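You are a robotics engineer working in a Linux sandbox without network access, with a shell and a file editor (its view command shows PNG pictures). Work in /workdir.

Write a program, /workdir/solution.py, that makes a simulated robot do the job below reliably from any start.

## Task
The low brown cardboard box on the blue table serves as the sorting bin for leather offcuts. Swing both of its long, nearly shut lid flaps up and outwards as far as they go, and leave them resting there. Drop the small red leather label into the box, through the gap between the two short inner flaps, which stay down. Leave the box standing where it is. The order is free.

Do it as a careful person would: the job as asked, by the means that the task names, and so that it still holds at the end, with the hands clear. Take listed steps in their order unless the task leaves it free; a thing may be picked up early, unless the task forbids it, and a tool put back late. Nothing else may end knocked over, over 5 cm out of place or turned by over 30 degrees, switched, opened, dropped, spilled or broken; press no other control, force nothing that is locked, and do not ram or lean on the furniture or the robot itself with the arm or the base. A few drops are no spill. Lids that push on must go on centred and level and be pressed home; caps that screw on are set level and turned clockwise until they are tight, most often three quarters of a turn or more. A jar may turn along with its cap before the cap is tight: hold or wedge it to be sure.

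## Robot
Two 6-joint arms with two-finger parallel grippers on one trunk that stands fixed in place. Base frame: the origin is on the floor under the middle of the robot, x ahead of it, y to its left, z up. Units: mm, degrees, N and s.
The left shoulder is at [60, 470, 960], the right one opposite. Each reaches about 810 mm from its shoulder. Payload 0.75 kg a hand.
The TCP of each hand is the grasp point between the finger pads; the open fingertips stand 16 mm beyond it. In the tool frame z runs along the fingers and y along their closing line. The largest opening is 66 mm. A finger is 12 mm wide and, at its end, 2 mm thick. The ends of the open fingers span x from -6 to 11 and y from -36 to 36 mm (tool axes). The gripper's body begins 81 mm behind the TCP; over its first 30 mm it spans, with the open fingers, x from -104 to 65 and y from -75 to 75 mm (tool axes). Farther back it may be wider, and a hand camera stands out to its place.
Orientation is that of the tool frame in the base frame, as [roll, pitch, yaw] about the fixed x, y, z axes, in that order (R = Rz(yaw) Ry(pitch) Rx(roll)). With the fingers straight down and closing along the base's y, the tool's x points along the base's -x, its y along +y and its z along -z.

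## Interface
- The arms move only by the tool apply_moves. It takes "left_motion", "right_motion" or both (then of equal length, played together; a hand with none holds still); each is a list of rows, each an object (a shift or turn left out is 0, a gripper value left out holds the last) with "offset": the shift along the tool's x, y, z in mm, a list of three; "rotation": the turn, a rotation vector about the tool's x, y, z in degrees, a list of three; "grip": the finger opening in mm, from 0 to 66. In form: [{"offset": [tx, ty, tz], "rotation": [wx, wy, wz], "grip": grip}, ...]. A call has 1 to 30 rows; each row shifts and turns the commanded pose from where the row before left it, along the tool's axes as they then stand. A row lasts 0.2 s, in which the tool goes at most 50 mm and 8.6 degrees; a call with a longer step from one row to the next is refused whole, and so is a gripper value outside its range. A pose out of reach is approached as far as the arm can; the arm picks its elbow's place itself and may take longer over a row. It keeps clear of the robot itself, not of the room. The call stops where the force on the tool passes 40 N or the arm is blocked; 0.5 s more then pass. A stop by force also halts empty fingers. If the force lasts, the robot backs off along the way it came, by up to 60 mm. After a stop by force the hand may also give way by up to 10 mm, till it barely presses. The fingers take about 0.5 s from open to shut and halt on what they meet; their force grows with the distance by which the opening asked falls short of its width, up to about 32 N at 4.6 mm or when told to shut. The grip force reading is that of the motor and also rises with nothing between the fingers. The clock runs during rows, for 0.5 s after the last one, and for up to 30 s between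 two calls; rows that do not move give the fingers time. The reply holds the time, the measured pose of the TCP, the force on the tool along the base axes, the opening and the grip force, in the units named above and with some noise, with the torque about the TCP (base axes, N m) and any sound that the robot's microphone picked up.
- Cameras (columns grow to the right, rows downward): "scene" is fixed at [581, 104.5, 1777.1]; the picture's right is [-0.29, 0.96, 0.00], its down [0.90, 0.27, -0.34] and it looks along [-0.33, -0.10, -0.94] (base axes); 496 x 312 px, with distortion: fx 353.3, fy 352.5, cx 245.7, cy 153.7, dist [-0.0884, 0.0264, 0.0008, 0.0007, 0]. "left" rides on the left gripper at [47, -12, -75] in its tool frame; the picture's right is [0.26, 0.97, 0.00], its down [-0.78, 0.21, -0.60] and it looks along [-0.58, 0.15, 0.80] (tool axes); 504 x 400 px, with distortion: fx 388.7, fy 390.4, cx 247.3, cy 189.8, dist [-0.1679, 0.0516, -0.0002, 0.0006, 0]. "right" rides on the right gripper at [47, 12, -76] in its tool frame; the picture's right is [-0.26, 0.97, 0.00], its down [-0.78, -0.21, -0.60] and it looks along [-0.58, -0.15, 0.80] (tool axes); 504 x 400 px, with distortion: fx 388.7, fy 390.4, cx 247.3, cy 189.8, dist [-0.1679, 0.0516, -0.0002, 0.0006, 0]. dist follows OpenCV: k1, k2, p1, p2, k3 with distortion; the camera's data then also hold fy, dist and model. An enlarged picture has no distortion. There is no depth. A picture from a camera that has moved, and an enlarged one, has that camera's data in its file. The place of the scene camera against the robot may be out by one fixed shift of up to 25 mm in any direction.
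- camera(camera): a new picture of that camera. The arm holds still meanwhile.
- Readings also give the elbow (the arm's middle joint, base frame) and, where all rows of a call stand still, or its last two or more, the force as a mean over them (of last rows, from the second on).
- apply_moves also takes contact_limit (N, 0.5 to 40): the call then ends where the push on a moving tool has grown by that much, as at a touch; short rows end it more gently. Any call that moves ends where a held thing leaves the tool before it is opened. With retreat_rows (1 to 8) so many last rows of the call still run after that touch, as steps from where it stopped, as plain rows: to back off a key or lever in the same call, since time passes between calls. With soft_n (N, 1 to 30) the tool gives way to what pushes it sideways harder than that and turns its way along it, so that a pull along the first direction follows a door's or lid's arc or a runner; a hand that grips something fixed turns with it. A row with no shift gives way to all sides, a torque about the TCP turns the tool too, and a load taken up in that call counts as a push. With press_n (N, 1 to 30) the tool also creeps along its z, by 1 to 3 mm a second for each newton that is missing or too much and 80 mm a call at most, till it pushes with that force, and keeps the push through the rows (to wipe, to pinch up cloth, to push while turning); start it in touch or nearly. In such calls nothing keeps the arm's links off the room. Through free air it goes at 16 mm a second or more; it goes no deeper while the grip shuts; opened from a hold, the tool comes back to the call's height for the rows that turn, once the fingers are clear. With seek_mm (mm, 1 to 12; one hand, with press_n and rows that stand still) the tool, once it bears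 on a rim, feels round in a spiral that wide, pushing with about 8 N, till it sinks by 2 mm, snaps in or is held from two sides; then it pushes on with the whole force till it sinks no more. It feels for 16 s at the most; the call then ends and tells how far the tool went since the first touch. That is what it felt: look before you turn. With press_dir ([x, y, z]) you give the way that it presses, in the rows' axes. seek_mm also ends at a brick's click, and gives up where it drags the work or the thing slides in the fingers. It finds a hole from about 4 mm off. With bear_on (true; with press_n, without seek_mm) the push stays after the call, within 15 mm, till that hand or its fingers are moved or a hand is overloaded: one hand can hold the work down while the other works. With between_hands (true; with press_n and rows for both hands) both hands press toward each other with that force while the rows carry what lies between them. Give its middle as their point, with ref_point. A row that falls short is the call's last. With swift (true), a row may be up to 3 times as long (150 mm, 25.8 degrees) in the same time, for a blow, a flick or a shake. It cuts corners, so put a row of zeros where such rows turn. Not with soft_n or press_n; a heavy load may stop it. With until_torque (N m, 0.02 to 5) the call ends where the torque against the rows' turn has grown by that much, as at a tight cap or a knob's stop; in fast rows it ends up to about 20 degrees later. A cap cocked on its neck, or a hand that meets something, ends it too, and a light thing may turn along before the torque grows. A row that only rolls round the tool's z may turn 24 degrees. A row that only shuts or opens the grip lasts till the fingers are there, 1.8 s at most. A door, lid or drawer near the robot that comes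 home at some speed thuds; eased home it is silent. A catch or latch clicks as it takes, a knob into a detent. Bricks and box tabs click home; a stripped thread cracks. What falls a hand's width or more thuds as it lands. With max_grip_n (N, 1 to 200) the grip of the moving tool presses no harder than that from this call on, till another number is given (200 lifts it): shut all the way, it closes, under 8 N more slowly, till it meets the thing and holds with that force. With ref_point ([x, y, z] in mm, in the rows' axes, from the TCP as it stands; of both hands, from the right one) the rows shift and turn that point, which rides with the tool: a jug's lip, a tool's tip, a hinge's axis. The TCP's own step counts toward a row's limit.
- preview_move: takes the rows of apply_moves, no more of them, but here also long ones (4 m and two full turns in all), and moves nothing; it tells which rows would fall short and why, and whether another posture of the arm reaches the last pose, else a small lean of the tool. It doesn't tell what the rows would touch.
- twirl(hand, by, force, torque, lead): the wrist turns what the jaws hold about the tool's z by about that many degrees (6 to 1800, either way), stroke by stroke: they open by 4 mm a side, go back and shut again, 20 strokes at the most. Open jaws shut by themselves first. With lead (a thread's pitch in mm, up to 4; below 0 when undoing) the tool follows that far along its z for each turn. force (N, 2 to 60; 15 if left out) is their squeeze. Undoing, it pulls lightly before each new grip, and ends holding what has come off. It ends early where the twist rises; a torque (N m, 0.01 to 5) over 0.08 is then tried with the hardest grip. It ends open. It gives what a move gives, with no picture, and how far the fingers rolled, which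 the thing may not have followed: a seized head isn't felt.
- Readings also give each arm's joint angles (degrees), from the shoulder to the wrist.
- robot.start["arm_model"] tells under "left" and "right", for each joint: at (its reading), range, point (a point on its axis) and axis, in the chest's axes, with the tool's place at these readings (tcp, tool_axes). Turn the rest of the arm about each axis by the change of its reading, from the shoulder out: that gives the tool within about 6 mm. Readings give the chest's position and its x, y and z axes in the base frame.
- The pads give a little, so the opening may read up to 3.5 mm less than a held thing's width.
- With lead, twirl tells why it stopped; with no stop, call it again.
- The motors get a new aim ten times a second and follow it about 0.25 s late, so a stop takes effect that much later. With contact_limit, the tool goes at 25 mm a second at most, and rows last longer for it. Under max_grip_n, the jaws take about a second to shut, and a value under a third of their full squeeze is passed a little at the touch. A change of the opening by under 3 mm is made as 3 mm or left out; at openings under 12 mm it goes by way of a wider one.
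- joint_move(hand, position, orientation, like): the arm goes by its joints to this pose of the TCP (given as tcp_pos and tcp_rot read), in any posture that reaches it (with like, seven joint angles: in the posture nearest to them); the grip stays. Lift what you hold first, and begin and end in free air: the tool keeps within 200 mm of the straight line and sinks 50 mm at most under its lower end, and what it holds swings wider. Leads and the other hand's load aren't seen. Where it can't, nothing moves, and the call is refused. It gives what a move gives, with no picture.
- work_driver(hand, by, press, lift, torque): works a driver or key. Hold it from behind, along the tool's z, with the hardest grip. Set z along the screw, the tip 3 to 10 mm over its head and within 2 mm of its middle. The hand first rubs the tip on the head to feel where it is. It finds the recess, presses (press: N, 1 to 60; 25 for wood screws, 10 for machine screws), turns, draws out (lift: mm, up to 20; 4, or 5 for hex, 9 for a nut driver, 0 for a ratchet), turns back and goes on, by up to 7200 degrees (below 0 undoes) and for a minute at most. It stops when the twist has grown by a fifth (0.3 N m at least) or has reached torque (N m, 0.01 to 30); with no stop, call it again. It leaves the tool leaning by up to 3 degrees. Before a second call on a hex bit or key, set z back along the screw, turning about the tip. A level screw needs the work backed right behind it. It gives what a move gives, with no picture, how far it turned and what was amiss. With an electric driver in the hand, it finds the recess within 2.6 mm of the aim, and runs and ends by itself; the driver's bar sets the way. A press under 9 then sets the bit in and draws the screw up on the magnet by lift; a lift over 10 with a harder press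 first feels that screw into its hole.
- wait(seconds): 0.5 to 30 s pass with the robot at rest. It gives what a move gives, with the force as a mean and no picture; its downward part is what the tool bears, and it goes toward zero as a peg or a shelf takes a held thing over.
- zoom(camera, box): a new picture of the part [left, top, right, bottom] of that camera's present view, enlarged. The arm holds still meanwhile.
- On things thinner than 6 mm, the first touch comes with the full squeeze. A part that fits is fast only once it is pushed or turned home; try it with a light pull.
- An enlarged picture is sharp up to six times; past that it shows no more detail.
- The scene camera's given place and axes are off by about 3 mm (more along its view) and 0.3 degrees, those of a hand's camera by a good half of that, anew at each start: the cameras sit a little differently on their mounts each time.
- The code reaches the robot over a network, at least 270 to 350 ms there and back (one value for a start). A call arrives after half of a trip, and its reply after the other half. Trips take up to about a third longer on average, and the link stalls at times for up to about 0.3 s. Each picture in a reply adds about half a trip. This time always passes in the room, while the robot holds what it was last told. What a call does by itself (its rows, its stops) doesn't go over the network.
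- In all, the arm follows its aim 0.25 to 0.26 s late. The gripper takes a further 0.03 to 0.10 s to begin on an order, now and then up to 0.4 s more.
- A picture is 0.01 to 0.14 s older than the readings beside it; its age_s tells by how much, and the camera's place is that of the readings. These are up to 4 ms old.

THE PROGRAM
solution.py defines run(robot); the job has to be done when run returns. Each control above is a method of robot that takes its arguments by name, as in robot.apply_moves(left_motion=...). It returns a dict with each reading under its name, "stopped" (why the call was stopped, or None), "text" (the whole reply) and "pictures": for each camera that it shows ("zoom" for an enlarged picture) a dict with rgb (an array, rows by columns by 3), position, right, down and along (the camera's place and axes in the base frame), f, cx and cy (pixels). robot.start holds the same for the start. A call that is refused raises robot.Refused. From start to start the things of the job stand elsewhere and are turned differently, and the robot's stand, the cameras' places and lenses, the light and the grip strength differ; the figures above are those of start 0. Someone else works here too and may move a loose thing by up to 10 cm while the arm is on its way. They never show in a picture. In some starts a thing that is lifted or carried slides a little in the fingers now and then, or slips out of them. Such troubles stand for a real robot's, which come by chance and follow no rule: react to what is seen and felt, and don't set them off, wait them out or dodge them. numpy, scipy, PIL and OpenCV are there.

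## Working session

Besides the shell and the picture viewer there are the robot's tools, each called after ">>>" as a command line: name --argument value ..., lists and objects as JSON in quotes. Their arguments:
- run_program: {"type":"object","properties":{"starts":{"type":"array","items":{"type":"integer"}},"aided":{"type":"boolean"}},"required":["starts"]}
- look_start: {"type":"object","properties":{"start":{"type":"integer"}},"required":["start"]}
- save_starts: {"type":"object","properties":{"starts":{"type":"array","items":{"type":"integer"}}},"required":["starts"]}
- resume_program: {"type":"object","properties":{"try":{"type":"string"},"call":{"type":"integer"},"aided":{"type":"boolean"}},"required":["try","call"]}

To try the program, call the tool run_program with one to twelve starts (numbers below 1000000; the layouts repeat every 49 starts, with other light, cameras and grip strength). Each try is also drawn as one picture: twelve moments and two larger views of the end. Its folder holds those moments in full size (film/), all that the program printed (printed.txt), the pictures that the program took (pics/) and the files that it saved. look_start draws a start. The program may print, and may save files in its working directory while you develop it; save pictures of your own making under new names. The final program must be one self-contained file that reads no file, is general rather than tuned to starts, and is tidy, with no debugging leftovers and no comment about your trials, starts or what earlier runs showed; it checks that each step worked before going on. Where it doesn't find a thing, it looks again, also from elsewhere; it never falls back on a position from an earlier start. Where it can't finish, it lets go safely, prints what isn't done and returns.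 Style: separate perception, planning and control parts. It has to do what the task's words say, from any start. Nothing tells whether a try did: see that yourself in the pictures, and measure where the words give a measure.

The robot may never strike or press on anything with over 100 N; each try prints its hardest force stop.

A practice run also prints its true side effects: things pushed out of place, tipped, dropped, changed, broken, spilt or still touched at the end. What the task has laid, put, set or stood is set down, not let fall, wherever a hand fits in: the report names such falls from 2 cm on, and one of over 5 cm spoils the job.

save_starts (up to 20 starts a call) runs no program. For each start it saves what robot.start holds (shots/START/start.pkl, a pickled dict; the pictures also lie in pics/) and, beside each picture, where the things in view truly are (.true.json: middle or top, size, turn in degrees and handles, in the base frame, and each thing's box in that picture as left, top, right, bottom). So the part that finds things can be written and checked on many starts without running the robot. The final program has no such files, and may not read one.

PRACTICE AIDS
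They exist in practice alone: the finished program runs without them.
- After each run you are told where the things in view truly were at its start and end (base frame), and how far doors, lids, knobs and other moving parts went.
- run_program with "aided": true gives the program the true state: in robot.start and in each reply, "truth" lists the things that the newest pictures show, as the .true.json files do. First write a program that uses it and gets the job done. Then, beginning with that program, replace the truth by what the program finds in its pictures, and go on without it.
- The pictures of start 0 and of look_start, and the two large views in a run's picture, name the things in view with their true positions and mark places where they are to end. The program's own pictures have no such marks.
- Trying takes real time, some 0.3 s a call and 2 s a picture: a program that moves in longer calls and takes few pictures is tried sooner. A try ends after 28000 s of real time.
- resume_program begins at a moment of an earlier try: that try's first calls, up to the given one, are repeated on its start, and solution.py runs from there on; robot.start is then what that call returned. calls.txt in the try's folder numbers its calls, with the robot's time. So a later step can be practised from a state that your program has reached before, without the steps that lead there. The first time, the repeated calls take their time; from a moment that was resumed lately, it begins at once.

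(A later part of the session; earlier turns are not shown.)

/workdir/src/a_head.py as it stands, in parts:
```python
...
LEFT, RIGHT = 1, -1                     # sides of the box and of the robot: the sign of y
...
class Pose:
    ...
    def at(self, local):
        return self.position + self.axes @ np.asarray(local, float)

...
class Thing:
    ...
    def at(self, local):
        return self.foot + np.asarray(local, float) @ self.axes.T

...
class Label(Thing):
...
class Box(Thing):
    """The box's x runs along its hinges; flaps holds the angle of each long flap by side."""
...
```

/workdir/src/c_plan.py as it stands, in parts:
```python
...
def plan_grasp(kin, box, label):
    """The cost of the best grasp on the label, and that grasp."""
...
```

View /workdir/runs/014_start97/film.png

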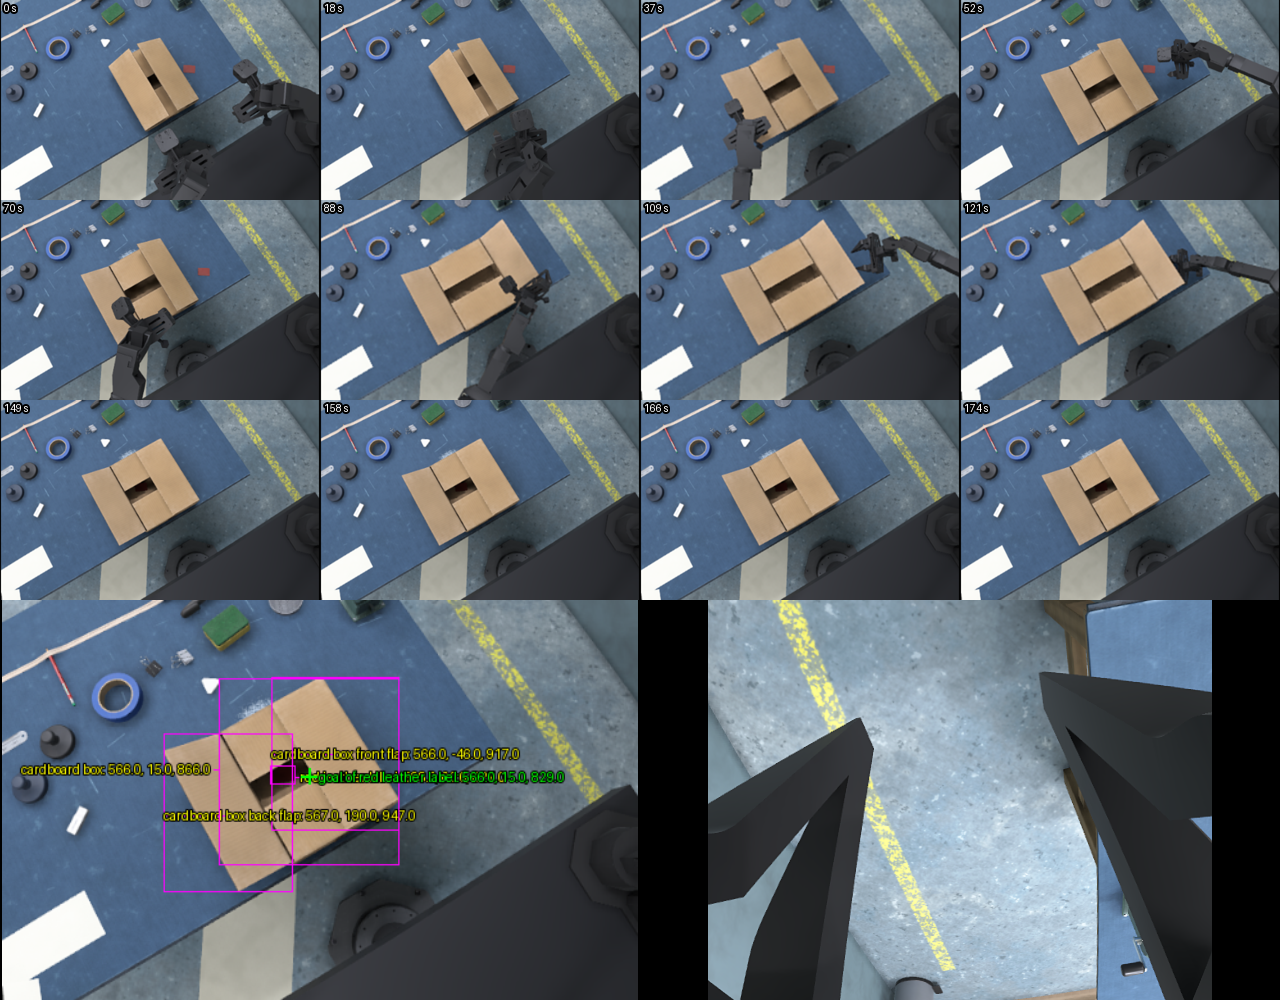

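```bash
cd /workdir && grep -A4 "grip (0" runs/014_start97/trace.txt | cut -c1-140 | head -3; sed -n '/^\[8[5-9]\].*fit/p' runs/014_start97/trace.txt | cut -c1-150; cat > t_x.py <<'EOF'
from t_plan import *
for fl in (-60,60):
  for c in ((470,-140),(560,10)):
    b=Box(np.array([*c,820.]),0,{LEFT:60,RIGHT:fl}); print('flap',fl,c)
    W=(20,28,36,45,60) if fl<0 else (60,80,100,120,140)
    for w in W:
        print('  w',w,np.array([plan_grasp(K[RIGHT],b,Label(b.at([0,-124-w,0]),y))[0] for y in range(0,180,15)]))
EOF
python t_x.py
```

```text
[81]    grip (0,) 34.9 || box [569.  17. 866.] 0.0 t0 L 60.0 R 60.0 lab [ 520. -219.  822.] -124.0 t0
[81]  plan reach the gap right [  0.   0. 118.]
[82]     move {'pace': 12} miss [ 2.7 -1.  -0.1] F [-1.0, 1.6, -10.0]
[85]      fit [576.6  21.9 817.4  -0.2  59.6  59.1] d [ 1.6 -0.  -0.   0.1] err [ 0.  0. -0.] 169 0.67
[85]      fit [576.6  21.9 817.4  -0.2  59.6  59.1] d [ 1.6 -0.  -0.   0.1] err [ 0.  0. -0.] 169 0.67
[86]      fit [577.6  21.9 816.2  -0.3  59.5  59.1] d [ 2.7 -0.  -1.2 -0. ] err [-2.3 -0.5  1.3] 16 0.64
[88]      fit [577.9  21.9 818.4  -0.4  59.5  59.1] d [ 2.9 -0.   1.  -0.1] err [-1.7 -0.2  0.7] 11 0.48
flap -60 (470, -140)
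  w 20 [ 44.  66. 117.  inf 105.  54.  32.  54. 105.  inf 117.  66.]
  w 28 [ 42.  46.  72. 117.  60.  34.  30.  34.  60. 109.  72.  46.]
  w 36 [39. 40. 48. 69. 36. 28. 27. 28. 36. 62. 48. 40.]
  w 45 [37. 37. 37. 46. 25. 25. 25. 25. 25. 40. 37. 37.]
  w 60 [32. 32. 32. 26. 15. 15. 20. 20. 20. 26. 27. 27.]
flap -60 (560, 10)
  w 20 [ 44.  71.  inf  inf 105.  54.  32.  59.  inf  inf 117.  66.]
  w 28 [ 42.  49.  inf 120.  60.  34.  30.  37.  inf 132.  72.  46.]
  w 36 [39. 43. inf 74. 36. 28. 27. 31. inf 86. 48. 40.]
  w 45 [37. 39. inf 42. 25. 25. 25. 27. inf 54. 37. 37.]
  w 60 [32. 33. 58. 26. 20. 20. 20. 21. 70. 38. 32. 32.]
flap 60 (470, -140)
  w 60 [inf inf inf inf inf inf inf inf inf inf inf inf]
  w 80 [inf inf inf inf inf inf inf inf inf inf inf inf]
  w 100 [113.  inf  inf  inf 101.  81. 101.  inf  inf  inf 113.  93.]
  w 120 [ 58.  58.  68. 109.  46.  43.  46.  46.  56. 121.  58.  55.]
  w 140 [43. 47. 47. 46. 30. 30. 31. 35. 35. 48. 42. 42.]
flap 60 (560, 10)
  w 60 [inf inf inf inf inf inf inf inf inf inf inf inf]
  w 80 [inf inf inf inf inf inf inf inf inf inf inf inf]
  w 100 [113.  inf  inf  inf 101.  81. 101.  inf  inf  inf 113.  93.]
  w 120 [ 58.  58.  inf 116.  46.  43.  46.  46.  inf 128.  58.  55.]
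  w 140 [43. 47. inf 51. 30. 30. 31. 35. inf 63. 42. 42.]
```

```bash
cd /workdir && ls && wc -l src/*.py && cat build.sh && cat src/a_head.py src/b_see.py
```

```text
build.sh
dev.py
mont.py
old
pics
pics.py
reach.py
rep.py
runs
shots
solution.py
spy.py
src
start0
t_close.py
t_col.py
t_col2.py
t_dims.py
t_drift.py
t_fit.py
t_lab.py
t_lag.py
t_lag2.py
t_lag3.py
t_plan.py
t_scene.py
t_x.py
tab.py
tmp
x1.py
x2.py
x3.py
x4.py
xlib.py
  190 src/a_head.py
  393 src/b_see.py
  287 src/c_plan.py
  160 src/d_ctl.py
  276 src/e_job.py
 1306 total
#!/bin/bash
# build.sh [dev files...]
cd /workdir && cat src/a_head.py src/b_see.py src/c_plan.py src/d_ctl.py src/e_job.py "$@" > solution.py && python -c "
import ast;ast.parse(open('solution.py').read())" && wc -l solution.py
"""Open both long flaps of the cardboard box and drop the red label into it.

Parts, in order: geometry, perception, planning, control, the job.
Units are mm, degrees and N, in the base frame unless a name says otherwise.
"""
import itertools
from contextlib import contextmanager, suppress
from dataclasses import dataclass, replace
from functools import partial

import cv2
import numpy as np
from numpy.lib.stride_tricks import sliding_window_view
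from scipy.spatial.transform import Rotation

# ============================================================================
# Geometry
# ============================================================================

LEFT, RIGHT = 1, -1                     # sides of the box and of the robot: the sign of y
NAME = {LEFT: "left", RIGHT: "right"}

TABLE_GUESS = 820.0                     # a workbench's height, to start the first fit from
BOX_HALF = np.array([154.0, 124.0, 47.0])
DECK = 94.0                             # top of the short inner flaps over the table
GAP_HALF = 30.0                         # half the gap between the inner flaps
HINGE_Y, HINGE_Z = 123.0, 98.0          # the long flaps' hinges, in the box's frame
FLAP_HALF = np.array([151.3, 1.5, 61.0])
FLAP_AJAR, FLAP_STOP = -60.0, 60.0      # flap angles count outwards from upright
LABEL_HALF = np.array([27.0, 18.0, 1.5])


def turn(axis, degrees):
    """Matrices of turns about the x, y or z axis."""
    k = "xyz".index(axis)
    i, j, a = (k + 1) % 3, (k + 2) % 3, np.radians(degrees)
    rot = np.zeros(np.shape(a) + (3, 3))
    rot[..., k, k], rot[..., i, i], rot[..., j, j] = 1, np.cos(a), np.cos(a)
    rot[..., j, i], rot[..., i, j] = np.sin(a), -np.sin(a)
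    return rot


def matrix(rotvec):
    return Rotation.from_rotvec(rotvec, degrees=True).as_matrix()


def rotvec(rot):
    return Rotation.from_matrix(rot).as_rotvec(degrees=True)


def unit(v):
    return v / np.maximum(np.linalg.norm(v, axis=-1, keepdims=True), 1e-9)


def vector(*parts):
    return np.stack(np.broadcast_arrays(*parts), axis=-1).astype(float)


@dataclass
class Pose:
    """A place of the tool with its axes as columns, or an array of such."""
    position: np.ndarray
    axes: np.ndarray

    @classmethod
    def putting(cls, tool_point, target, axes):
        """The pose with these axes that puts a point of the tool at the target."""
        return cls(target - axes @ tool_point, axes)

    def __getitem__(self, index):
        return Pose(self.position[index], self.axes[index])

    def at(self, local):
        return self.position + self.axes @ np.asarray(local, float)

    def moved(self, shift):
        return Pose(self.position + shift, self.axes)

    def advanced(self, local):
        return Pose(self.at(local), self.axes)


@dataclass
class Block:
    """A cuboid: its middle, its axes as columns, and half its size along each."""
    centre: np.ndarray
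    axes: np.ndarray
    half: np.ndarray

    def distance(self, points):
        """Distance of points from the surface; negative inside."""
        over = np.abs((points - self.centre) @ self.axes) - self.half
        return np.linalg.norm(np.maximum(over, 0), axis=-1) + np.minimum(over.max(axis=-1), 0)

    def entry(self, origin, rays):
        """For each ray, the multiple of it at which it enters the block; inf if it misses."""
        start, way = (origin - self.centre) @ self.axes, rays @ self.axes
        way = np.where(np.abs(way) < 1e-9, 1e-9, way)
        a, b = (-self.half - start) / way, (self.half - start) / way
        near, far = np.minimum(a, b).max(axis=-1), np.maximum(a, b).min(axis=-1)
        return np.where((near <= far) & (far > 0), near, np.inf)


@dataclass
class Thing:
    """Something that stands level: the middle of its underside, and its turn about z."""
    foot: np.ndarray
    yaw: float

    @property
    def axes(self):
        return turn("z", self.yaw)

    def at(self, local):
        return self.foot + np.asarray(local, float) @ self.axes.T

    def local(self, point):
        return (np.asarray(point) - self.foot) @ self.axes

    def values(self):
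        return np.r_[self.foot, self.yaw]

    def moved(self, shift):
        return replace(self, foot=self.foot + shift)

    def entry(self, origin, rays):
        return np.min([block.entry(origin, rays) for block in self.blocks()], axis=0)


@dataclass
class Label(Thing):
    @classmethod
    def of(cls, values):
        return cls(np.array(values[:3]), values[3])

    def blocks(self):
        return [Block(self.at([0, 0, LABEL_HALF[2]]), self.axes, LABEL_HALF)]

    def rims(self):
        return np.zeros((3, 0, 3))


@dataclass
class Box(Thing):
    """The box's x runs along its hinges; flaps holds the angle of each long flap by side."""
    flaps: dict

    @classmethod
    def of(cls, values):
        return cls(np.array(values[:3]), values[3], {LEFT: values[4], RIGHT: values[5]})

    def values(self):
        return np.r_[self.foot, self.yaw, self.flaps[LEFT], self.flaps[RIGHT]]

    def with_flap(self, side, angle):
        return replace(self, flaps={**self.flaps, side: angle})

    def flap_point(self, side, x, radius, angle):
        """Points given by their place along a flap's hinge and by polar coordinates about it."""
        a = np.radians(angle)
        return self.at(vector(x, side * (HINGE_Y + radius * np.sin(a)), HINGE_Z + radius * np.cos(a)))

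    def flap_block(self, side):
        angle = self.flaps[side]
        return Block(self.flap_point(side, 0, FLAP_HALF[2], angle),
                     self.axes @ turn("x", -side * angle), FLAP_HALF)

    def body_block(self):
        return Block(self.at([0, 0, BOX_HALF[2]]), self.axes, BOX_HALF)

    def blocks(self):
        return [self.body_block(), self.flap_block(LEFT), self.flap_block(RIGHT)]

    def in_gap(self, point):
        x, y, z = self.local(point)
        return abs(x) < GAP_HALF and abs(y) < BOX_HALF[1] and z < DECK + 5

    def rims(self):
        """Edges of lit faces that show within the outline: points, directions, outward normals."""
        t, (x, y, _) = np.linspace(-0.95, 0.95, 30)[:, None], self.axes.T
        lines = [(self.at([s * GAP_HALF, 0, DECK]), y * BOX_HALF[1], -s * x) for s in (1, -1)]
        for side in (LEFT, RIGHT):
            flap = self.flap_block(side)
            length, thickness, width = (flap.axes * flap.half).T
            face = flap.centre + side * thickness
            lines += [(face + width, length, unit(width)), (face - length, width, -x)]
        return np.concatenate([np.broadcast_arrays(middle + t * half, unit(half), out)
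                               for middle, half, out in lines], axis=1)


# ============================================================================
# Perception
# ============================================================================

NO_ERROR = np.zeros(3)
CARDBOARD = np.array([1.185, 1.0, 0.78])    # its colour in a picture without a cast


def ramp(x, low, high):
    return np.clip((x - low) / (high - low), 0, 1)


class Picture:
    """A picture with its camera. The camera's error is taken as a turn about pivot."""

    def __init__(self, data, pivot=None, shift=0.0):
        self.rgb = np.asarray(data["rgb"], np.float32)
        self.position = np.array(data["position"], float) + shift
        self.axes = Rotation.from_matrix(np.column_stack([data[k] for k in ("right", "down", "along")])).as_matrix()
        self.pivot = self.position if pivot is None else pivot
        self.focal = np.array([data["f"], data.get("fy", data["f"])])
        self.middle = np.array([data["cx"], data["cy"]])
        self.dist = np.array(data.get("dist", np.zeros(5)), float)
        self.size = np.array(self.rgb.shape[1::-1])
        self.gains = np.ones(3, np.float32)

    def camera(self, error):
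        """Place and axes of the camera, given its error as a rotation vector."""
        rot = matrix(error)
        return self.pivot + rot @ (self.position - self.pivot), rot @ self.axes

    def project(self, points, error=NO_ERROR):
        """Pixels of points; those behind or far beside the camera land far outside."""
        position, axes = self.camera(error)
        seen = (np.atleast_2d(points) - position) @ axes
        x, y = (seen[:, :2] / np.maximum(seen[:, 2:], 1e-3)).T
        k1, k2, p1, p2, k3 = self.dist
        r2 = np.minimum(x * x + y * y, 1.5)
        gain = 1 + r2 * (k1 + r2 * (k2 + r2 * k3))
        x, y = np.clip(x, -9, 9), np.clip(y, -9, 9)
        bent = np.c_[x * gain + 2 * p1 * x * y + p2 * (r2 + 2 * x * x),
                     y * gain + 2 * p2 * x * y + p1 * (r2 + 2 * y * y)]
        return self.middle + self.focal * bent

    def rays(self, pixels, error=NO_ERROR):
        """The camera's place and the directions in which it sees these pixels."""
        position, axes = self.camera(error)
        flat = ((np.atleast_2d(pixels) - self.middle) / self.focal).reshape(-1, 1, 2)
        flat = cv2.undistortPoints(flat, np.eye(3), self.dist).reshape(-1, 2)
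        return position, np.c_[flat, np.ones(len(flat))] @ axes.T

    def on_level(self, pixels, height, error=NO_ERROR):
        position, rays = self.rays(pixels, error)
        return position + rays * ((height - position[2]) / np.minimum(rays[:, 2:], -1e-3))

    def shows(self, pixels, border=0):
        return np.all((pixels >= border) & (pixels <= self.size - 1 - border), axis=-1)

    def cardboard_colours(self, box):
        """Colours from the top of the box or, if that is not known yet, the warmest in reach of the arms."""
        pixels = np.mgrid[3:self.size[0]:5, 3:self.size[1]:5].reshape(2, -1).T
        colours = cv2.blur(self.rgb, (3, 3))[pixels[:, 1], pixels[:, 0]]
        usable = (colours.sum(axis=1) > 200) & (colours.max(axis=1) < 245)
        if box is None:
            x, y, _ = self.on_level(pixels, TABLE_GUESS + DECK).T
            colours = colours[usable & (np.abs(x - 520) < 200) & (np.abs(y) < 400)]
            return colours[np.argsort((colours[:, 2] + 1) / (colours[:, 0] + 1))[:len(colours) // 6]]
        eye, rays = self.rays(pixels)
        depth = box.entry(eye, rays)
        return colours[usable & np.isfinite(depth) & (eye[2] + depth * rays[:, 2] > box.foot[2] + DECK - 3)]

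    def evidence(self, kind):
        """Per pixel +1 where it has the colour of this kind of thing, -1 where it has another,
        0 where it is as dark as the robot; and a linear colour signal to locate edges in."""
        smooth, balanced = cv2.GaussianBlur(self.rgb, (0, 0), 0.8), self.rgb * self.gains
        r, g, b = cv2.split(smooth * self.gains)
        total = r + g + b + 15
        warm, rosy = (r - b) / total, (r - 2 * g + b) / (2 * total)
        known = np.maximum(ramp(total, 170, 230), ramp(np.abs(r - b), 12, 22))
        is_red = ramp(rosy, 0.04, 0.07) * ramp(warm, 0.02, 0.08)
        if kind is Label:
            return (2 * is_red - 1) * known, balanced[..., 0] - balanced[..., 1]
        burnt = ramp(smooth.max(axis=2), 240, 250)
        is_card = np.maximum(ramp(rosy, -0.05, -0.03), burnt) * ramp(warm + 0.03 * burnt, 0.045, 0.085)
        return (2 * is_card - 1) * known * (1 - is_red), balanced[..., 0] - balanced[..., 2]


def sample(image, pixels):
    """Image values at pixels (an array of rows of points); 0 outside the image."""
    if pixels.size == 0:
        return np.zeros(pixels.shape[:2])
    return cv2.remap(image, pixels.astype(np.float32), None, cv2.INTER_LINEAR, borderValue=0)


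def edge_samples(half, spacing):
    """Points on the twelve edges of a cuboid, clear of its corners, and their edges' axes."""
    points, along = [], []
    for axis in range(3):
        if half[axis] > 2 * spacing:
            span = half[axis] - max(spacing / 2, 4.5)
            for t, a, b in itertools.product(np.linspace(-span, span, int(2 * span / spacing) + 1), (-1, 1), (-1, 1)):
                points.append(np.roll([t, a * half[(axis + 1) % 3], b * half[(axis + 2) % 3]], axis))
                along.append(np.eye(3)[axis])
    return np.array(points), np.array(along)


@dataclass
class Fit:
    thing: Thing
    error: np.ndarray       # of the camera's axes, as a rotation vector
    spread: np.ndarray      # standard deviations of the thing's values and of the error
    count: int              # of the points on the thing's edges that lie on an edge in the picture
    support: float          # their share of those that are in plain view

    def holds(self, count):
        return self.count >= count and self.support >= 0.7


class OutlineFit:
    """Fits a thing's edges to a picture. The state is the thing's values followed by the
    camera's error; sigma tells for each how far it may be from the guess."""

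    TICKS = np.arange(-12, 13)

    def __init__(self, picture, guess, error, sigma):
        self.picture, self.kind = picture, type(guess)
        self.prior, self.sigma = np.r_[guess.values(), error], np.array(sigma, float)
        self.evidence, self.signal = picture.evidence(self.kind)
        self.light = cv2.GaussianBlur(picture.rgb.mean(axis=2), (0, 0), 0.7)
        spacing = 1.5 if self.kind is Label else 7.0
        self.samples = [edge_samples(block.half, spacing) for block in guess.blocks()]

    def points(self, state):
        """All sample points: those of the blocks' edges, then those of the rims."""
        thing = self.kind.of(state)
        edges = [b.centre + p @ b.axes.T for b, (p, _) in zip(thing.blocks(), self.samples)]
        return np.vstack(edges + [thing.rims()[0]])

    def lines(self, state, index, along, outward):
        """Indices, pixels and outward normals in the picture of these sample points."""
        points = self.points(state)[index]
        pixels, ahead, beside = (self.picture.project(points + d, state[-3:]) for d in (0, along, outward))
        normals = unit(ahead - pixels)[:, ::-1] * [1, -1]
        return index, pixels, normals * np.sign(np.sum(normals * (beside - pixels), axis=1))[:, None]

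    def outline(self, state):
        """Search lines at the points that have the background on one side."""
        blocks, eye = self.kind.of(state).blocks(), self.picture.camera(state[-3:])[0]
        along = np.vstack([a @ b.axes.T for b, (_, a) in zip(blocks, self.samples)])
        rays = self.points(state)[:len(along)] - eye
        aside = 0.05 * unit(np.cross(rays, along))
        free = [np.all([np.isinf(b.entry(eye, rays + s * d * aside)) for b in blocks for d in (1, 120)], axis=0)
                for s in (1, -1)]
        index = np.flatnonzero(free[0] != free[1])
        return self.lines(state, index, along[index], (aside * np.where(free[0], 1, -1)[:, None])[index])

    def rims(self, state):
        """Search lines at the rim points in view that have more of the thing behind them."""
        thing, eye = self.kind.of(state), self.picture.camera(state[-3:])[0]
        points, along, outward = thing.rims()
        inside, beyond = (thing.entry(eye, points + d * outward - eye) for d in (-3, 8))
        index = np.flatnonzero((np.abs(inside - 1) < 1e-3) & (beyond > 0.999) & np.isfinite(beyond))
        first = sum(len(p) for p, _ in self.samples)
        return self.lines(state, first + index, along[index], outward[index])

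    def profiles(self, image, pixels, normals, step):
        return sample(image, pixels[:, None] + normals[:, None] * (self.TICKS * step)[None, :, None])

    def steepest(self, profiles, best):
        """Where the profiles fall, near the ticks best + 4."""
        near = best[:, None] + np.arange(1, 8)
        fall = np.maximum(-np.diff(np.take_along_axis(profiles, near, axis=1), axis=1), 0) ** 2 + 1e-6
        return np.sum(fall * (self.TICKS[near[:, 1:]] - 0.5), axis=1) / fall.sum(axis=1)

    def colour_edges(self, pixels, normals, step):
        """Offsets along the normals to the nearest edges of the thing's colour, where there
        is one, and where the picture could have shown one."""
        window = sliding_window_view(self.profiles(self.evidence, pixels, normals, step), 9, axis=1)
        inner, outer = window[..., :4].mean(axis=2), -window[..., 5:].mean(axis=2)
        best = np.argmax(inner + outer - 0.02 * np.abs(self.TICKS[4:-4]), axis=1)
        found = np.minimum(inner, outer)[np.arange(len(best)), best] > 0.45
        offsets = step * self.steepest(self.profiles(self.signal, pixels, normals, step), best)
        open_view = (np.abs(window[:, 8, :3]).mean(axis=1) > 0.6) & (np.abs(window[:, 8, 6:]).mean(axis=1) > 0.6)
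        return offsets, found, open_view

    def shade_edges(self, pixels, normals, step):
        """The same for edges where a face of the thing's colour drops into shade."""
        light = self.profiles(self.light, pixels, normals, step)
        evidence = self.profiles(self.evidence, pixels, normals, step)
        window = sliding_window_view(light, 9, axis=1)
        drop = window[..., 2:4].mean(axis=2) - window[..., 5:7].mean(axis=2)
        best = np.argmax(drop * (1 - 0.04 * np.abs(self.TICKS[4:-4])), axis=1)
        rows, shown = np.arange(len(best)), self.picture.shows(pixels, 8 * step)
        found = (drop[rows, best] > 0.12 * window[rows, best, 1] + 2) & (evidence[rows, best] > 0.5)
        return step * self.steepest(light, best), found & shown, (evidence[:, 8] > 0.5) & shown

    def match(self, state, step, with_rims=True):
        """For all search lines: their points' indices, their normals, and what is found on them."""
        index, pixels, normals = self.outline(state)
        matches = [(index, normals, *self.colour_edges(pixels, normals, step))]
        if with_rims:
            index, pixels, normals = self.rims(state)
            matches.append((index, normals, *self.shade_edges(pixels, normals, step)))
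        return map(np.concatenate, zip(*matches))

    def contrast(self, state, shifts, width):
        """How well the outline, shifted by each of these pixel offsets, parts the colours."""
        _, pixels, normals = self.outline(state)
        inner, outer = (sample(self.evidence, shifts[:, None] + pixels + s * width * normals) for s in (-1, 1))
        return np.sum(np.minimum(inner, -outer), axis=1)

    def agreement(self, state):
        """How many sample points lie near an edge, less those that plainly lie on none."""
        _, _, offsets, found, open_view = self.match(state, 1)
        near = found * np.exp(-(offsets / 3) ** 2)
        return np.sum(near - (1 - near) * open_view)

    def step(self, state, index, normals, offsets, scale):
        """One robust Gauss-Newton step; returns the new state and its information matrix."""
        def across(x):
            return np.sum(self.picture.project(self.points(x)[index], x[-3:]) * normals, axis=1)
        base = across(state)
        slope = np.column_stack([(across(state + 0.01 * e) - base) / 0.01 for e in np.eye(len(state))])
        change = np.zeros(len(state))
        for width in (4 * scale, 2 * scale, scale, scale):
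            weight = 0.15 / scale ** 2 / (1 + ((offsets - slope @ change) / (1.5 * width)) ** 2) ** 2
            information = slope.T @ (slope * weight[:, None]) + np.diag(self.sigma ** -2)
            pull = slope.T @ (weight * offsets) + (self.prior - state) / self.sigma ** 2
            change = np.linalg.solve(information, pull)
        return state + change, information

    def slide(self, state, reach):
        """The state that moves the outline, within reach pixels, to where it fits best."""
        ticks = np.arange(-reach, reach + 1, 4.0)
        shifts = np.array(list(itertools.product(ticks, ticks)))
        shift = shifts[np.argmax(sum(self.contrast(state, shifts, w) for w in (4, 10, 16)))]
        index, pixels, normals = self.outline(state)
        shown = self.picture.shows(pixels + shift)
        index, goals, normals = index[shown], pixels[shown] + shift, normals[shown]
        for scale in (reach, 4.0):
            now = self.picture.project(self.points(state)[index], state[-3:])
            state, _ = self.step(state, index, normals, np.sum(normals * (goals - now), axis=1), scale)
        return state

    def solve(self, reach=0):
        """Refine the guess, after a search over reach pixels either way."""
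        state = self.prior
        in_view = self.picture.shows(self.outline(state)[1]).sum() > 40
        if reach and in_view:
            state = self.slide(state, reach)
        for step in (4, 4, 3, 2, 2, 1, 1, 1) if in_view else (6, 5, 4, 3, 2, 2, 1, 1):
            index, normals, offsets, found, open_view = self.match(state, step, step <= 2 or not in_view)
            if found.sum() < 8:
                return Fit(self.kind.of(self.prior), self.prior[-3:], self.sigma, 0, 0.0)
            state, information = self.step(state, index[found], normals[found], offsets[found], 0.7 * step ** 1.5)
        good = found & (np.abs(offsets) < 2.0)
        return Fit(self.kind.of(state), state[-3:], np.sqrt(np.diag(np.linalg.inv(information))),
                   good.sum(), good.sum() / max((good | open_view).sum(), 1))


def blobs(picture, kind, least=12):
    """Pixel sets with the colour of this kind of thing, the largest first."""
    mask = (picture.evidence(kind)[0] > 0.3).astype(np.uint8)
    count, marks, stats, _ = cv2.connectedComponentsWithStats(mask)
    order = sorted(range(1, count), key=lambda i: -stats[i, cv2.CC_STAT_AREA])
    return [np.argwhere(marks == i)[:, ::-1].astype(float) for i in order if stats[i, cv2.CC_STAT_AREA] >= least]


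def footprint(points):
    """Middle, long side, short side and the long side's direction of the rectangle round points."""
    middle, (a, b), angle = cv2.minAreaRect(points[:, :2].astype(np.float32))
    return np.array(middle), max(a, b), min(a, b), ((angle if a >= b else angle + 90) + 90) % 180 - 90


def discover_box(picture):
    """The box with its flaps ajar, from the largest patches of cardboard colour in a scene picture."""
    fits = []
    for pixels in blobs(picture, Box, 2000)[:3]:
        middle, _, _, yaw = footprint(picture.on_level(pixels, TABLE_GUESS + HINGE_Z + 12))
        guess = Box(np.r_[middle, TABLE_GUESS], yaw, {LEFT: FLAP_AJAR, RIGHT: FLAP_AJAR})
        fits.append(OutlineFit(picture, guess, NO_ERROR, [30, 30, 30, 15, 1, 1, 0.3, 0.3, 0.3]).solve(8))
    fits = [fit for fit in fits if fit.holds(80)]
    return max(fits, key=lambda fit: fit.count).thing if fits else None


def follow_box(picture, box):
    """The fit of a box that may have been pushed about the table since it was last seen."""
    fitter = OutlineFit(picture, box, NO_ERROR, [40, 40, 1, 10, 1, 1, 0.1, 0.1, 0.1])
    fit = fitter.solve()
    if fit.support < 0.85:
        reach = 120 * picture.focal[0] / np.linalg.norm(box.foot - picture.position)
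        fit = max(fit, fitter.solve(reach), key=lambda each: each.count)
    return fit


def measure_flaps(picture, box):
    """The fit of a box whose flaps may stand at any angle."""
    sigma = [6, 6, 1, 2, 3, 3, 0.1, 0.1, 0.1]
    fitter = OutlineFit(picture, box, NO_ERROR, sigma)
    for side in (LEFT, RIGHT):
        expected = box.flaps[side]
        choices = [box.with_flap(side, angle) for angle in np.r_[expected, -87:FLAP_STOP + 4:3]]
        box = max(choices, key=lambda each: fitter.agreement(np.r_[each.values(), NO_ERROR])
                  + 3 * (each.flaps[side] == expected))
    return OutlineFit(picture, box, NO_ERROR, sigma).solve()


def find_label(picture, error, box, level=None):
    """The label, if the picture shows it on the table or on top of the box.
    Unless its level is given, it is taken to lie on what the camera would see there without it."""
    found = []
    for pixels in blobs(picture, Label, 40)[:8]:
        eye, (ray,) = picture.rays(pixels.mean(axis=0), error)
        depth = box.entry(eye, ray)
        height = level or (eye[2] + depth * ray[2] if np.isfinite(depth) else box.foot[2])
        middle, length, width, yaw = footprint(picture.on_level(pixels, height + 2, error))
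        label = Label(np.r_[middle, height], yaw)
        misfit = np.abs([length, width] / (2 * LABEL_HALF[:2]) - 1).sum()
        if misfit < 0.7 and np.linalg.norm(label.foot - box.foot) < 520 and not box.in_gap(label.foot):
            found.append((misfit, label))
    return min(found, key=lambda each: each[0])[1] if found else None


def shows_label_inside(picture, error, box):
    """Whether a patch of the label's colour shows through the gap between the inner flaps."""
    for pixels in blobs(picture, Label, 150):
        x, y, _ = box.local(picture.on_level(pixels, box.foot[2] + DECK, error)).T
        if np.mean((np.abs(x) < GAP_HALF + 3) & (np.abs(y) < BOX_HALF[1])) > 0.9:
            return True
    return False


def shows_red(picture, error, point):
    """Whether the picture has the label's colour round this point."""
    ticks = np.arange(-30, 31, 6)
    pixels = picture.project(point, error) + np.array(list(itertools.product(ticks, ticks)))
    return np.mean(sample(picture.evidence(Label)[0], pixels[None]) > 0.3) > 0.2


def edge_offsets(picture, box, side):
    """How far, in mm, the picture's edges lie beside the box's sample points.
    It is nan where there is no edge, and near the flap on this side."""
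    fitter = OutlineFit(picture, box, NO_ERROR, np.ones(9))
    points = fitter.points(fitter.prior)
    index, _, offsets, found, _ = fitter.match(fitter.prior, 1)
    result = np.full(len(points), np.nan)
    result[index[found]] = offsets[found]
    result[side * box.local(points)[:, 1] > 90] = np.nan
    return result * np.linalg.norm(points - picture.position, axis=1) / picture.focal[0]


def drift(before, after):
    """How far the box has moved between two sets of edge offsets."""
    change = (after - before)[np.isfinite(after - before)]
    if len(change) < 15:
        return 0.0
    return np.percentile(np.abs(np.median(sliding_window_view(change, 9), axis=1)), 90)


class Camera:
    """A camera whose colour cast is learned from the picture that has shown the most cardboard."""

    def __init__(self, robot, name):
        self.robot, self.name = robot, name
        self.gains, self.samples = np.ones(3, np.float32), 60
        self.shift = np.zeros(3)            # corrects the camera's given place

    def develop(self, data, box, pivot=None):
        picture = Picture(data, pivot, self.shift)
        colours = picture.cardboard_colours(box)
        if len(colours) > self.samples:
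            gains = CARDBOARD / np.median(colours / colours[:, 1:2], axis=0)
            if np.abs(np.log(gains)).max() < 0.33:
                self.gains, self.samples = gains.astype(np.float32), 60 if box is None else len(colours)
        picture.gains = self.gains
        return picture

    def first_picture(self, box):
        return self.develop(self.robot.start["pictures"][self.name], box)

    def picture(self, box, pivot=None):
        return self.develop(self.robot.camera(camera=self.name)["pictures"][self.name], box, pivot)

    def close_up(self, box):
        """An enlarged picture of the box, for a camera that stands still."""
        view, middle = self.first_picture(box), box.at([0, 0, DECK])
        width = min(700 * view.focal[0] / np.linalg.norm(middle - view.position), view.size[0])
        half = np.floor(view.size * width / view.size[0] / 2)
        centre = np.clip(view.project(middle)[0].round(), half, view.size - half)
        frame = [int(v) for v in np.r_[centre - half, centre + half]]
        return self.develop(self.robot.zoom(camera=self.name, box=frame)["pictures"]["zoom"], box)
```

```bash
cd /workdir && cat src/c_plan.py
```

```text
# ============================================================================
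# Planning
# ============================================================================

DOWN = np.diag([-1.0, 1.0, -1.0])       # fingers down, closing along y
TIP = 16.0                              # the fingertips stand so far beyond the TCP
TIP_HALF = 5.5                          # half the width of a fingertip
OPEN = 66.0


class Kinematics:
    """An arm with a turntable, two parallel joints and a ball wrist, elbow up."""

    def __init__(self, side, model, chest):
        points, self.side = np.array(model["point"]), side
        upper, heading = points[3] - points[1], np.cross(model["axis"][1], [0, 0, 1])
        self.shoulder = np.array(chest) + points[1]
        self.upper, self.fore, self.hand = np.linalg.norm([upper, points[5] - points[3], model["tcp"] - points[5]], axis=1)
        self.crook = np.degrees(np.arctan2(upper @ heading, upper[2])) - model["at"][1]
        self.low, self.high = np.array(model["range"])[[0, 1, 3, 4, 5, 6]].T
        self.low[[2, 4]] = self.crook + 14, 8       # clear of the stretched elbow and wrist

    def forward(self, joints):
        """The tool's poses and the elbow's places."""
        q1, q2, q3, q4, q5, q6 = np.moveaxis(joints, -1, 0)
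        elbow = self.shoulder + self.upper * (turn("z", q1) @ turn("y", q2 + self.crook))[..., 2]
        forearm = turn("z", q1) @ turn("y", q2 + q3)
        axes = forearm @ turn("z", q4) @ turn("y", q5) @ turn("z", q6)
        return Pose(elbow + self.fore * forearm[..., 2] + self.hand * axes[..., 2], axes), elbow

    def inverse(self, pose):
        """Joint angles for poses; the elbow comes out stretched where they are out of reach."""
        x, y, z = np.moveaxis(pose.at([0, 0, -self.hand]) - self.shoulder, -1, 0)
        cosine = (x * x + y * y + z * z - self.upper ** 2 - self.fore ** 2) / (2 * self.upper * self.fore)
        bend = np.arccos(np.clip(cosine, -1, 1))
        lead = np.arctan2(self.fore * np.sin(bend), self.upper + self.fore * np.cos(bend))
        q1 = np.degrees(np.arctan2(y, x))
        q2, q3 = np.degrees(np.arctan2(np.hypot(x, y), z) - lead) - self.crook, np.degrees(bend) + self.crook
        m = turn("y", -q2 - q3) @ turn("z", -q1) @ pose.axes
        wrist = (np.arctan2(m[..., 1, 2], m[..., 0, 2]), np.arccos(np.clip(m[..., 2, 2], -1, 1)),
                 np.arctan2(m[..., 2, 1], -m[..., 2, 0]))
        return vector(q1, q2, q3, *np.degrees(wrist))

    def margin(self, joints):
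        """Degrees that the joint nearest to its limit has left."""
        return np.minimum(joints - self.low, self.high - joints).min(axis=-1)

    def parking(self):
        """A pose high beside the work, out of the scene camera's way."""
        return Pose(self.shoulder + [295, 52 * self.side, 190], DOWN)

    def body_spheres(self):
        """Spheres (x, y, z, radius in the tool's axes) round the rail, cameras and wrist."""
        rail = [(x, y, -96, 15) for x in (-20, 20) for y in (-60, -30, 0, 30, 60)]
        cameras = [(52, -12 * self.side, -81, 14), (45, -12 * self.side, -105, 16), (-82, 10, -105, 24),
                   (-82, -10, -105, 24), (-55, 0, -125, 25)]
        return np.array(rail + cameras + [(0, 0, z, 36) for z in (-130, -165, -200)], float)

    def line_of_sight(self):
        """The direction, in the tool's axes, in which the hand camera sees the fingertips."""
        return unit(np.array([-47.0, 12.0 * self.side, 76.0 + TIP]))


def finger_spheres(gap, fingers=(1, -1), start=0):
    """Spheres along the edges of the fingers, from start mm behind their tips on."""
    return np.array([(edge * (TIP_HALF + 0.19 * d), finger * (gap / 2 + 1 + 0.27 * d), TIP - d, 1 + 0.13 * d)
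                     for d in (1, 10, 20, 32, 45, 60, 78) if d >= start for finger in fingers for edge in (1, -1)])


def clearance(pose, spheres, blocks, floor=-np.inf):
    """Least distance of the tool's spheres from the blocks and from the level floor."""
    centres = pose.position[..., None, :] + spheres[:, :3] @ np.swapaxes(pose.axes, -1, -2)
    distances = np.min([centres[..., 2] - floor] + [b.distance(centres) for b in blocks], axis=0)
    return (distances - spheres[:, 3]).min(axis=-1)


def short(value, wanted):
    return np.maximum(wanted - value, 0)


def combinations(*choices):
    return np.array(list(itertools.product(*choices)), float).T


def plan_transit(kin, start, goal, box):
    """Joint waypoints from start to goal, over the box and whatever stands on the table."""
    spheres = np.vstack([kin.body_spheres(), finger_spheres(OPEN)])
    share = np.linspace(0, 1, 16)[:, None]

    def room(path):
        joints = np.vstack([a + share * (b - a) for a, b in zip(path, path[1:])])
        return clearance(kin.forward(joints)[0], spheres, box.blocks()).min()

    wanted = min(room([start, start]) - 3, room([goal, goal]) - 3, 45)
    paths = []
    for first, last in sorted(itertools.product((0, 6, 12, 20, 30), repeat=2), key=sum):
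        high = [start - [0, first, 0, 0, 0, 0], goal - [0, last, 0, 0, 0, 0]]
        tips = kin.forward(high[0] + share * (high[1] - high[0]))[0].at([0, 0, TIP])
        low = tips[:, 2].min() < box.foot[2] + 180 and np.linalg.norm(tips[0] - tips[-1]) > 150
        paths.append([start, *high, goal])
        if not low and room(paths[-1]) >= wanted:
            return np.array(paths[-1])
    return np.array(max(paths, key=room))


def plan_view(kin, box, target, distance, way=(0, 0, -1), near=None):
    """The cost of the best pose from which the hand camera sees the target, and that pose.
    It looks about the given way, in the box's frame, and in a posture near the given joint angles."""
    lean, pitch, roll = combinations(np.arange(-60, 61, 10), np.arange(-40, 71, 10), np.arange(0, 360, 15))
    axes = turn("x", lean) @ turn("y", -pitch) @ DOWN @ turn("z", roll)
    pose = Pose.putting([0, 0, TIP] + distance * kin.line_of_sight(), target, axes)
    joints, sight = kin.inverse(pose), axes @ kin.line_of_sight()
    spheres = np.vstack([kin.body_spheres(), finger_spheres(OPEN)])
    margin, room = kin.margin(joints), clearance(pose, spheres, box.blocks(), box.foot[2] + 90)
    askew = np.degrees(np.arccos(np.clip(sight @ box.axes @ unit(np.array(way, float)), -1, 1)))
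    cost = short(margin, 15) ** 2 / 10 + short(room, 70) / 2 + 40 * np.isfinite(box.entry(target, -sight))
    cost += askew if near is None else askew / 4 + np.linalg.norm(joints - near, axis=1) / 5
    cost[(margin < 3) | (room < 45)] = np.inf
    best = np.argmin(cost)
    return cost[best], pose[best]


@dataclass
class Swing:
    """A way to swing a flap: the open hand straddles its edge, and one finger pushes from the inside.
    The hand leans towards the flap's side and pitches forwards; both change along the swing."""
    side: int
    place: float            # along the hinge
    first_lean: float
    first_pitch: float
    last_lean: float
    last_pitch: float

    @staticmethod
    def hook(angle):
        """How far the fingertip reaches past the edge. It is drawn back while the flap lies flat,
        so that the finger's friction lifts the edge instead of shoving the box."""
        return np.interp(angle, [FLAP_AJAR, -20], [32, 21])

    def pose(self, box, angle, depth, aside):
        """The pose with the fingertip depth mm past the edge of the flap at this angle, and aside mm off it."""
        share = np.clip((angle - FLAP_AJAR) / (FLAP_STOP - FLAP_AJAR), 0, 1)
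        lean = self.first_lean + share * (self.last_lean - self.first_lean)
        pitch = self.first_pitch + share * (self.last_pitch - self.first_pitch)
        way_in = box.axes @ turn("x", -self.side * np.maximum(angle, -lean))
        tip = box.flap_point(self.side, self.place, 2 * FLAP_HALF[2], angle) + way_in @ [0, -self.side * aside, -depth]
        axes = box.axes @ turn("x", self.side * lean) @ turn("y", -pitch) @ DOWN
        return Pose.putting(np.array([TIP_HALF / 2, -self.side * OPEN / 2, TIP]), tip, axes)

    def approaching(self, box, distance):
        return self.pose(box, box.flaps[self.side], -distance, 14)

    def entering(self, box):
        """Poses on the way in; the finger closes up to the flap once its tip is past the edge."""
        angle = box.flaps[self.side]
        return [self.pose(box, angle, depth, aside) for depth, aside in ((4, 14), (15, 8), (self.hook(angle), 4))]

    def pushing(self, box, angle):
        return self.pose(box, angle, self.hook(angle), 0)

    def leaving(self, box):
        """The pose in which the hand is clear of the open flap."""
        return self.pose(box, FLAP_STOP, 15, 40)


def plan_swing(kin, box, side):
    """The cost of the best way for this arm to swing a flap, and that way."""
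    options = combinations((-40, -65, -90, -115), (5, 12, 20, 28, 35), (0, 12, 25, 37, 50),
                           (-30, -10, 10, 25, 40, 52, 64), (0, 15, 30, 45))
    swing, start = Swing(side, *options), box.flaps[side]
    steps = [(pose, start) for pose in [swing.approaching(box, 45), *swing.entering(box)]]
    steps += [(swing.pushing(box, a), a) for a in np.linspace(min(start, FLAP_STOP - 20), FLAP_STOP + 4, 8)]
    steps += [(swing.leaving(box), FLAP_STOP)]
    idle = np.vstack([kin.body_spheres(), finger_spheres(OPEN, (side,))])
    joints = np.array([kin.inverse(pose) for pose, _ in steps])
    margin = kin.margin(joints).min(axis=0)
    room = np.min([clearance(pose, idle, box.with_flap(side, a).blocks()) for pose, a in steps], axis=0)
    slit = np.min([clearance(pose, finger_spheres(OPEN, (-side,)), [box.body_block(), box.flap_block(-side)])
                   for pose, _ in steps[:5]], axis=0)
    twist = np.abs(np.diff(joints, axis=0)).max(axis=(0, 2))
    cost = (short(margin, 20) ** 2 / 10 + short(room, 22) + 2 * short(slit, 8) + twist / 5
            + np.abs(swing.first_lean - 22) / 3 + swing.first_pitch / 4 + np.abs(swing.place + 40) / 12
            + np.abs(swing.last_lean - 20) / 15 + swing.last_pitch / 15)
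    cost[(margin < 3) | (room < 8) | (slit < -2)] = np.inf
    best = np.argmin(cost)
    return cost[best], Swing(side, *options[:, best])


@dataclass
class Grasp:
    """A way to pinch the label's edges: the hand's turn against it and its lean about the closing line."""
    heading: float
    lean: float

    @property
    def width(self):
        return 2 * np.where(self.heading % 180 == 0, LABEL_HALF[1], LABEL_HALF[0])

    @property
    def opening(self):
        return np.minimum(self.width + 18, OPEN)

    def pose(self, label):
        """The pose with the lowest part of the fingertips on the ground beside the label."""
        axes = turn("z", label.yaw + self.heading) @ turn("y", -self.lean) @ DOWN
        a = np.radians(self.lean)
        ahead = np.clip(self.lean / 25, -1, 1) * (TIP_HALF - 1.5)
        middle = label.foot + vector(0, 0, TIP_HALF * np.abs(np.sin(a)) - ahead * np.sin(a))
        return Pose(middle - (axes @ vector(ahead, 0, TIP)[..., None])[..., 0], axes)

    def hovering(self, label, kin, height):
        """A pose on the way down to the label, with the label in the hand camera's view."""
        pose = self.pose(label)
        return pose.advanced(-max(height - 12, 0) * kin.line_of_sight()).moved([0, 0, min(height, 12)])

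    def held(self, label):
        """The label as a block in the tool's frame."""
        pose, block = self.pose(label), label.blocks()[0]
        return Block((block.centre - pose.position) @ pose.axes, pose.axes.T @ block.axes, block.half)


def plan_grasp(kin, box, label):
    """The cost of the best grasp on the label, and that grasp."""
    options = combinations((0, 90, 180, 270), np.arange(-40, 41, 5))
    grasp = Grasp(*options)
    poses = [grasp.hovering(label, kin, h) for h in (0, 12, 45, 80, 120)]
    margin = np.min([kin.margin(kin.inverse(p)) for p in poses], axis=0)
    fingers = finger_spheres(OPEN, start=20)
    room = np.min([np.minimum(clearance(p, kin.body_spheres(), box.blocks(), label.foot[2]),
                              clearance(p, fingers, box.blocks()) + 8) for p in poses], axis=0)
    cost = short(margin, 20) ** 2 / 10 + short(room, 25) ** 2 / 5 + np.abs(grasp.lean) + (grasp.width > 40) * 12
    cost[(margin < 3) | (room < 6)] = np.inf
    best = np.argmin(cost)
    return cost[best], Grasp(*options[:, best])


@dataclass
class Release:
    """Where to let go: the tool's axes and the held label's middle, in the box's frame."""
    axes: np.ndarray
    spot: np.ndarray
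    held: Block

    def pose(self, box):
        return Pose.putting(self.held.centre, box.at(self.spot), box.axes @ self.axes)

    def hovering(self, box, height):
        return self.pose(box).advanced([0, 0, -height / 2]).moved([0, 0, height / 2])


def plan_release(kin, box, held, gap):
    """The cost of the best pose from which the held label falls through the gap, and that pose."""
    lean, pitch, roll = combinations(np.arange(-20, 71, 10), np.arange(-10, 61, 10), np.arange(0, 360, 10))
    axes = turn("x", lean) @ turn("y", -pitch) @ DOWN @ turn("z", roll)
    spare = GAP_HALF - np.abs(axes @ held.axes)[:, 0] @ held.half
    axes, spare = axes[spare > 7], spare[spare > 7]
    index, y, height = combinations(range(len(axes)), np.arange(-80, 81, 20), (10, 16, 24, 34, 46, 60))
    axes, spare = axes[index.astype(int)], spare[index.astype(int)]
    release = Release(axes, vector(0, y, DECK + height), held)
    margin = np.min([kin.margin(kin.inverse(release.hovering(box, h))) for h in (0, 60)], axis=0)
    keep = margin > 3
    if not keep.any():
        return np.inf, None
    release, margin, spare = Release(axes[keep], release.spot[keep], held), margin[keep], spare[keep]
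    pose, (_, y, z) = release.pose(box), release.spot.T
    room = np.minimum(clearance(pose, kin.body_spheres(), box.blocks()),
                      np.minimum(clearance(pose, finger_spheres(gap + 12), box.blocks()[1:]),
                                 clearance(pose, finger_spheres(gap + 12), box.blocks()[:1]) + 14))
    for side in (LEFT, RIGHT):
        if box.flaps[side] < 0:
            room = np.minimum(room, side * (box.local(box.flap_point(side, 0, 2 * FLAP_HALF[2], box.flaps[side]))[1] - y) - 25)
    view = np.degrees(np.arccos(-(pose.axes @ kin.line_of_sight())[:, 2]))
    cost = (short(margin, 20) ** 2 / 10 + short(room, 22) ** 2 / 5 + (z - DECK) / 2 + 2 * short(spare, 13)
            + np.abs(y) / 20 + np.maximum(view - 30, 0) / 4)
    cost[room < 8] = np.inf
    best = np.argmin(cost)
    return cost[best], Release(release.axes[best], release.spot[best], held)


def plan_delivery(kin, box, label):
    """The cost of picking up the label and dropping it through the gap, and the grasp for that."""
    cost, grasp = plan_grasp(kin, box, label)
    if np.isfinite(cost):
        cost += plan_release(kin, box, grasp.held(label), grasp.width)[0]
    return cost, grasp
```

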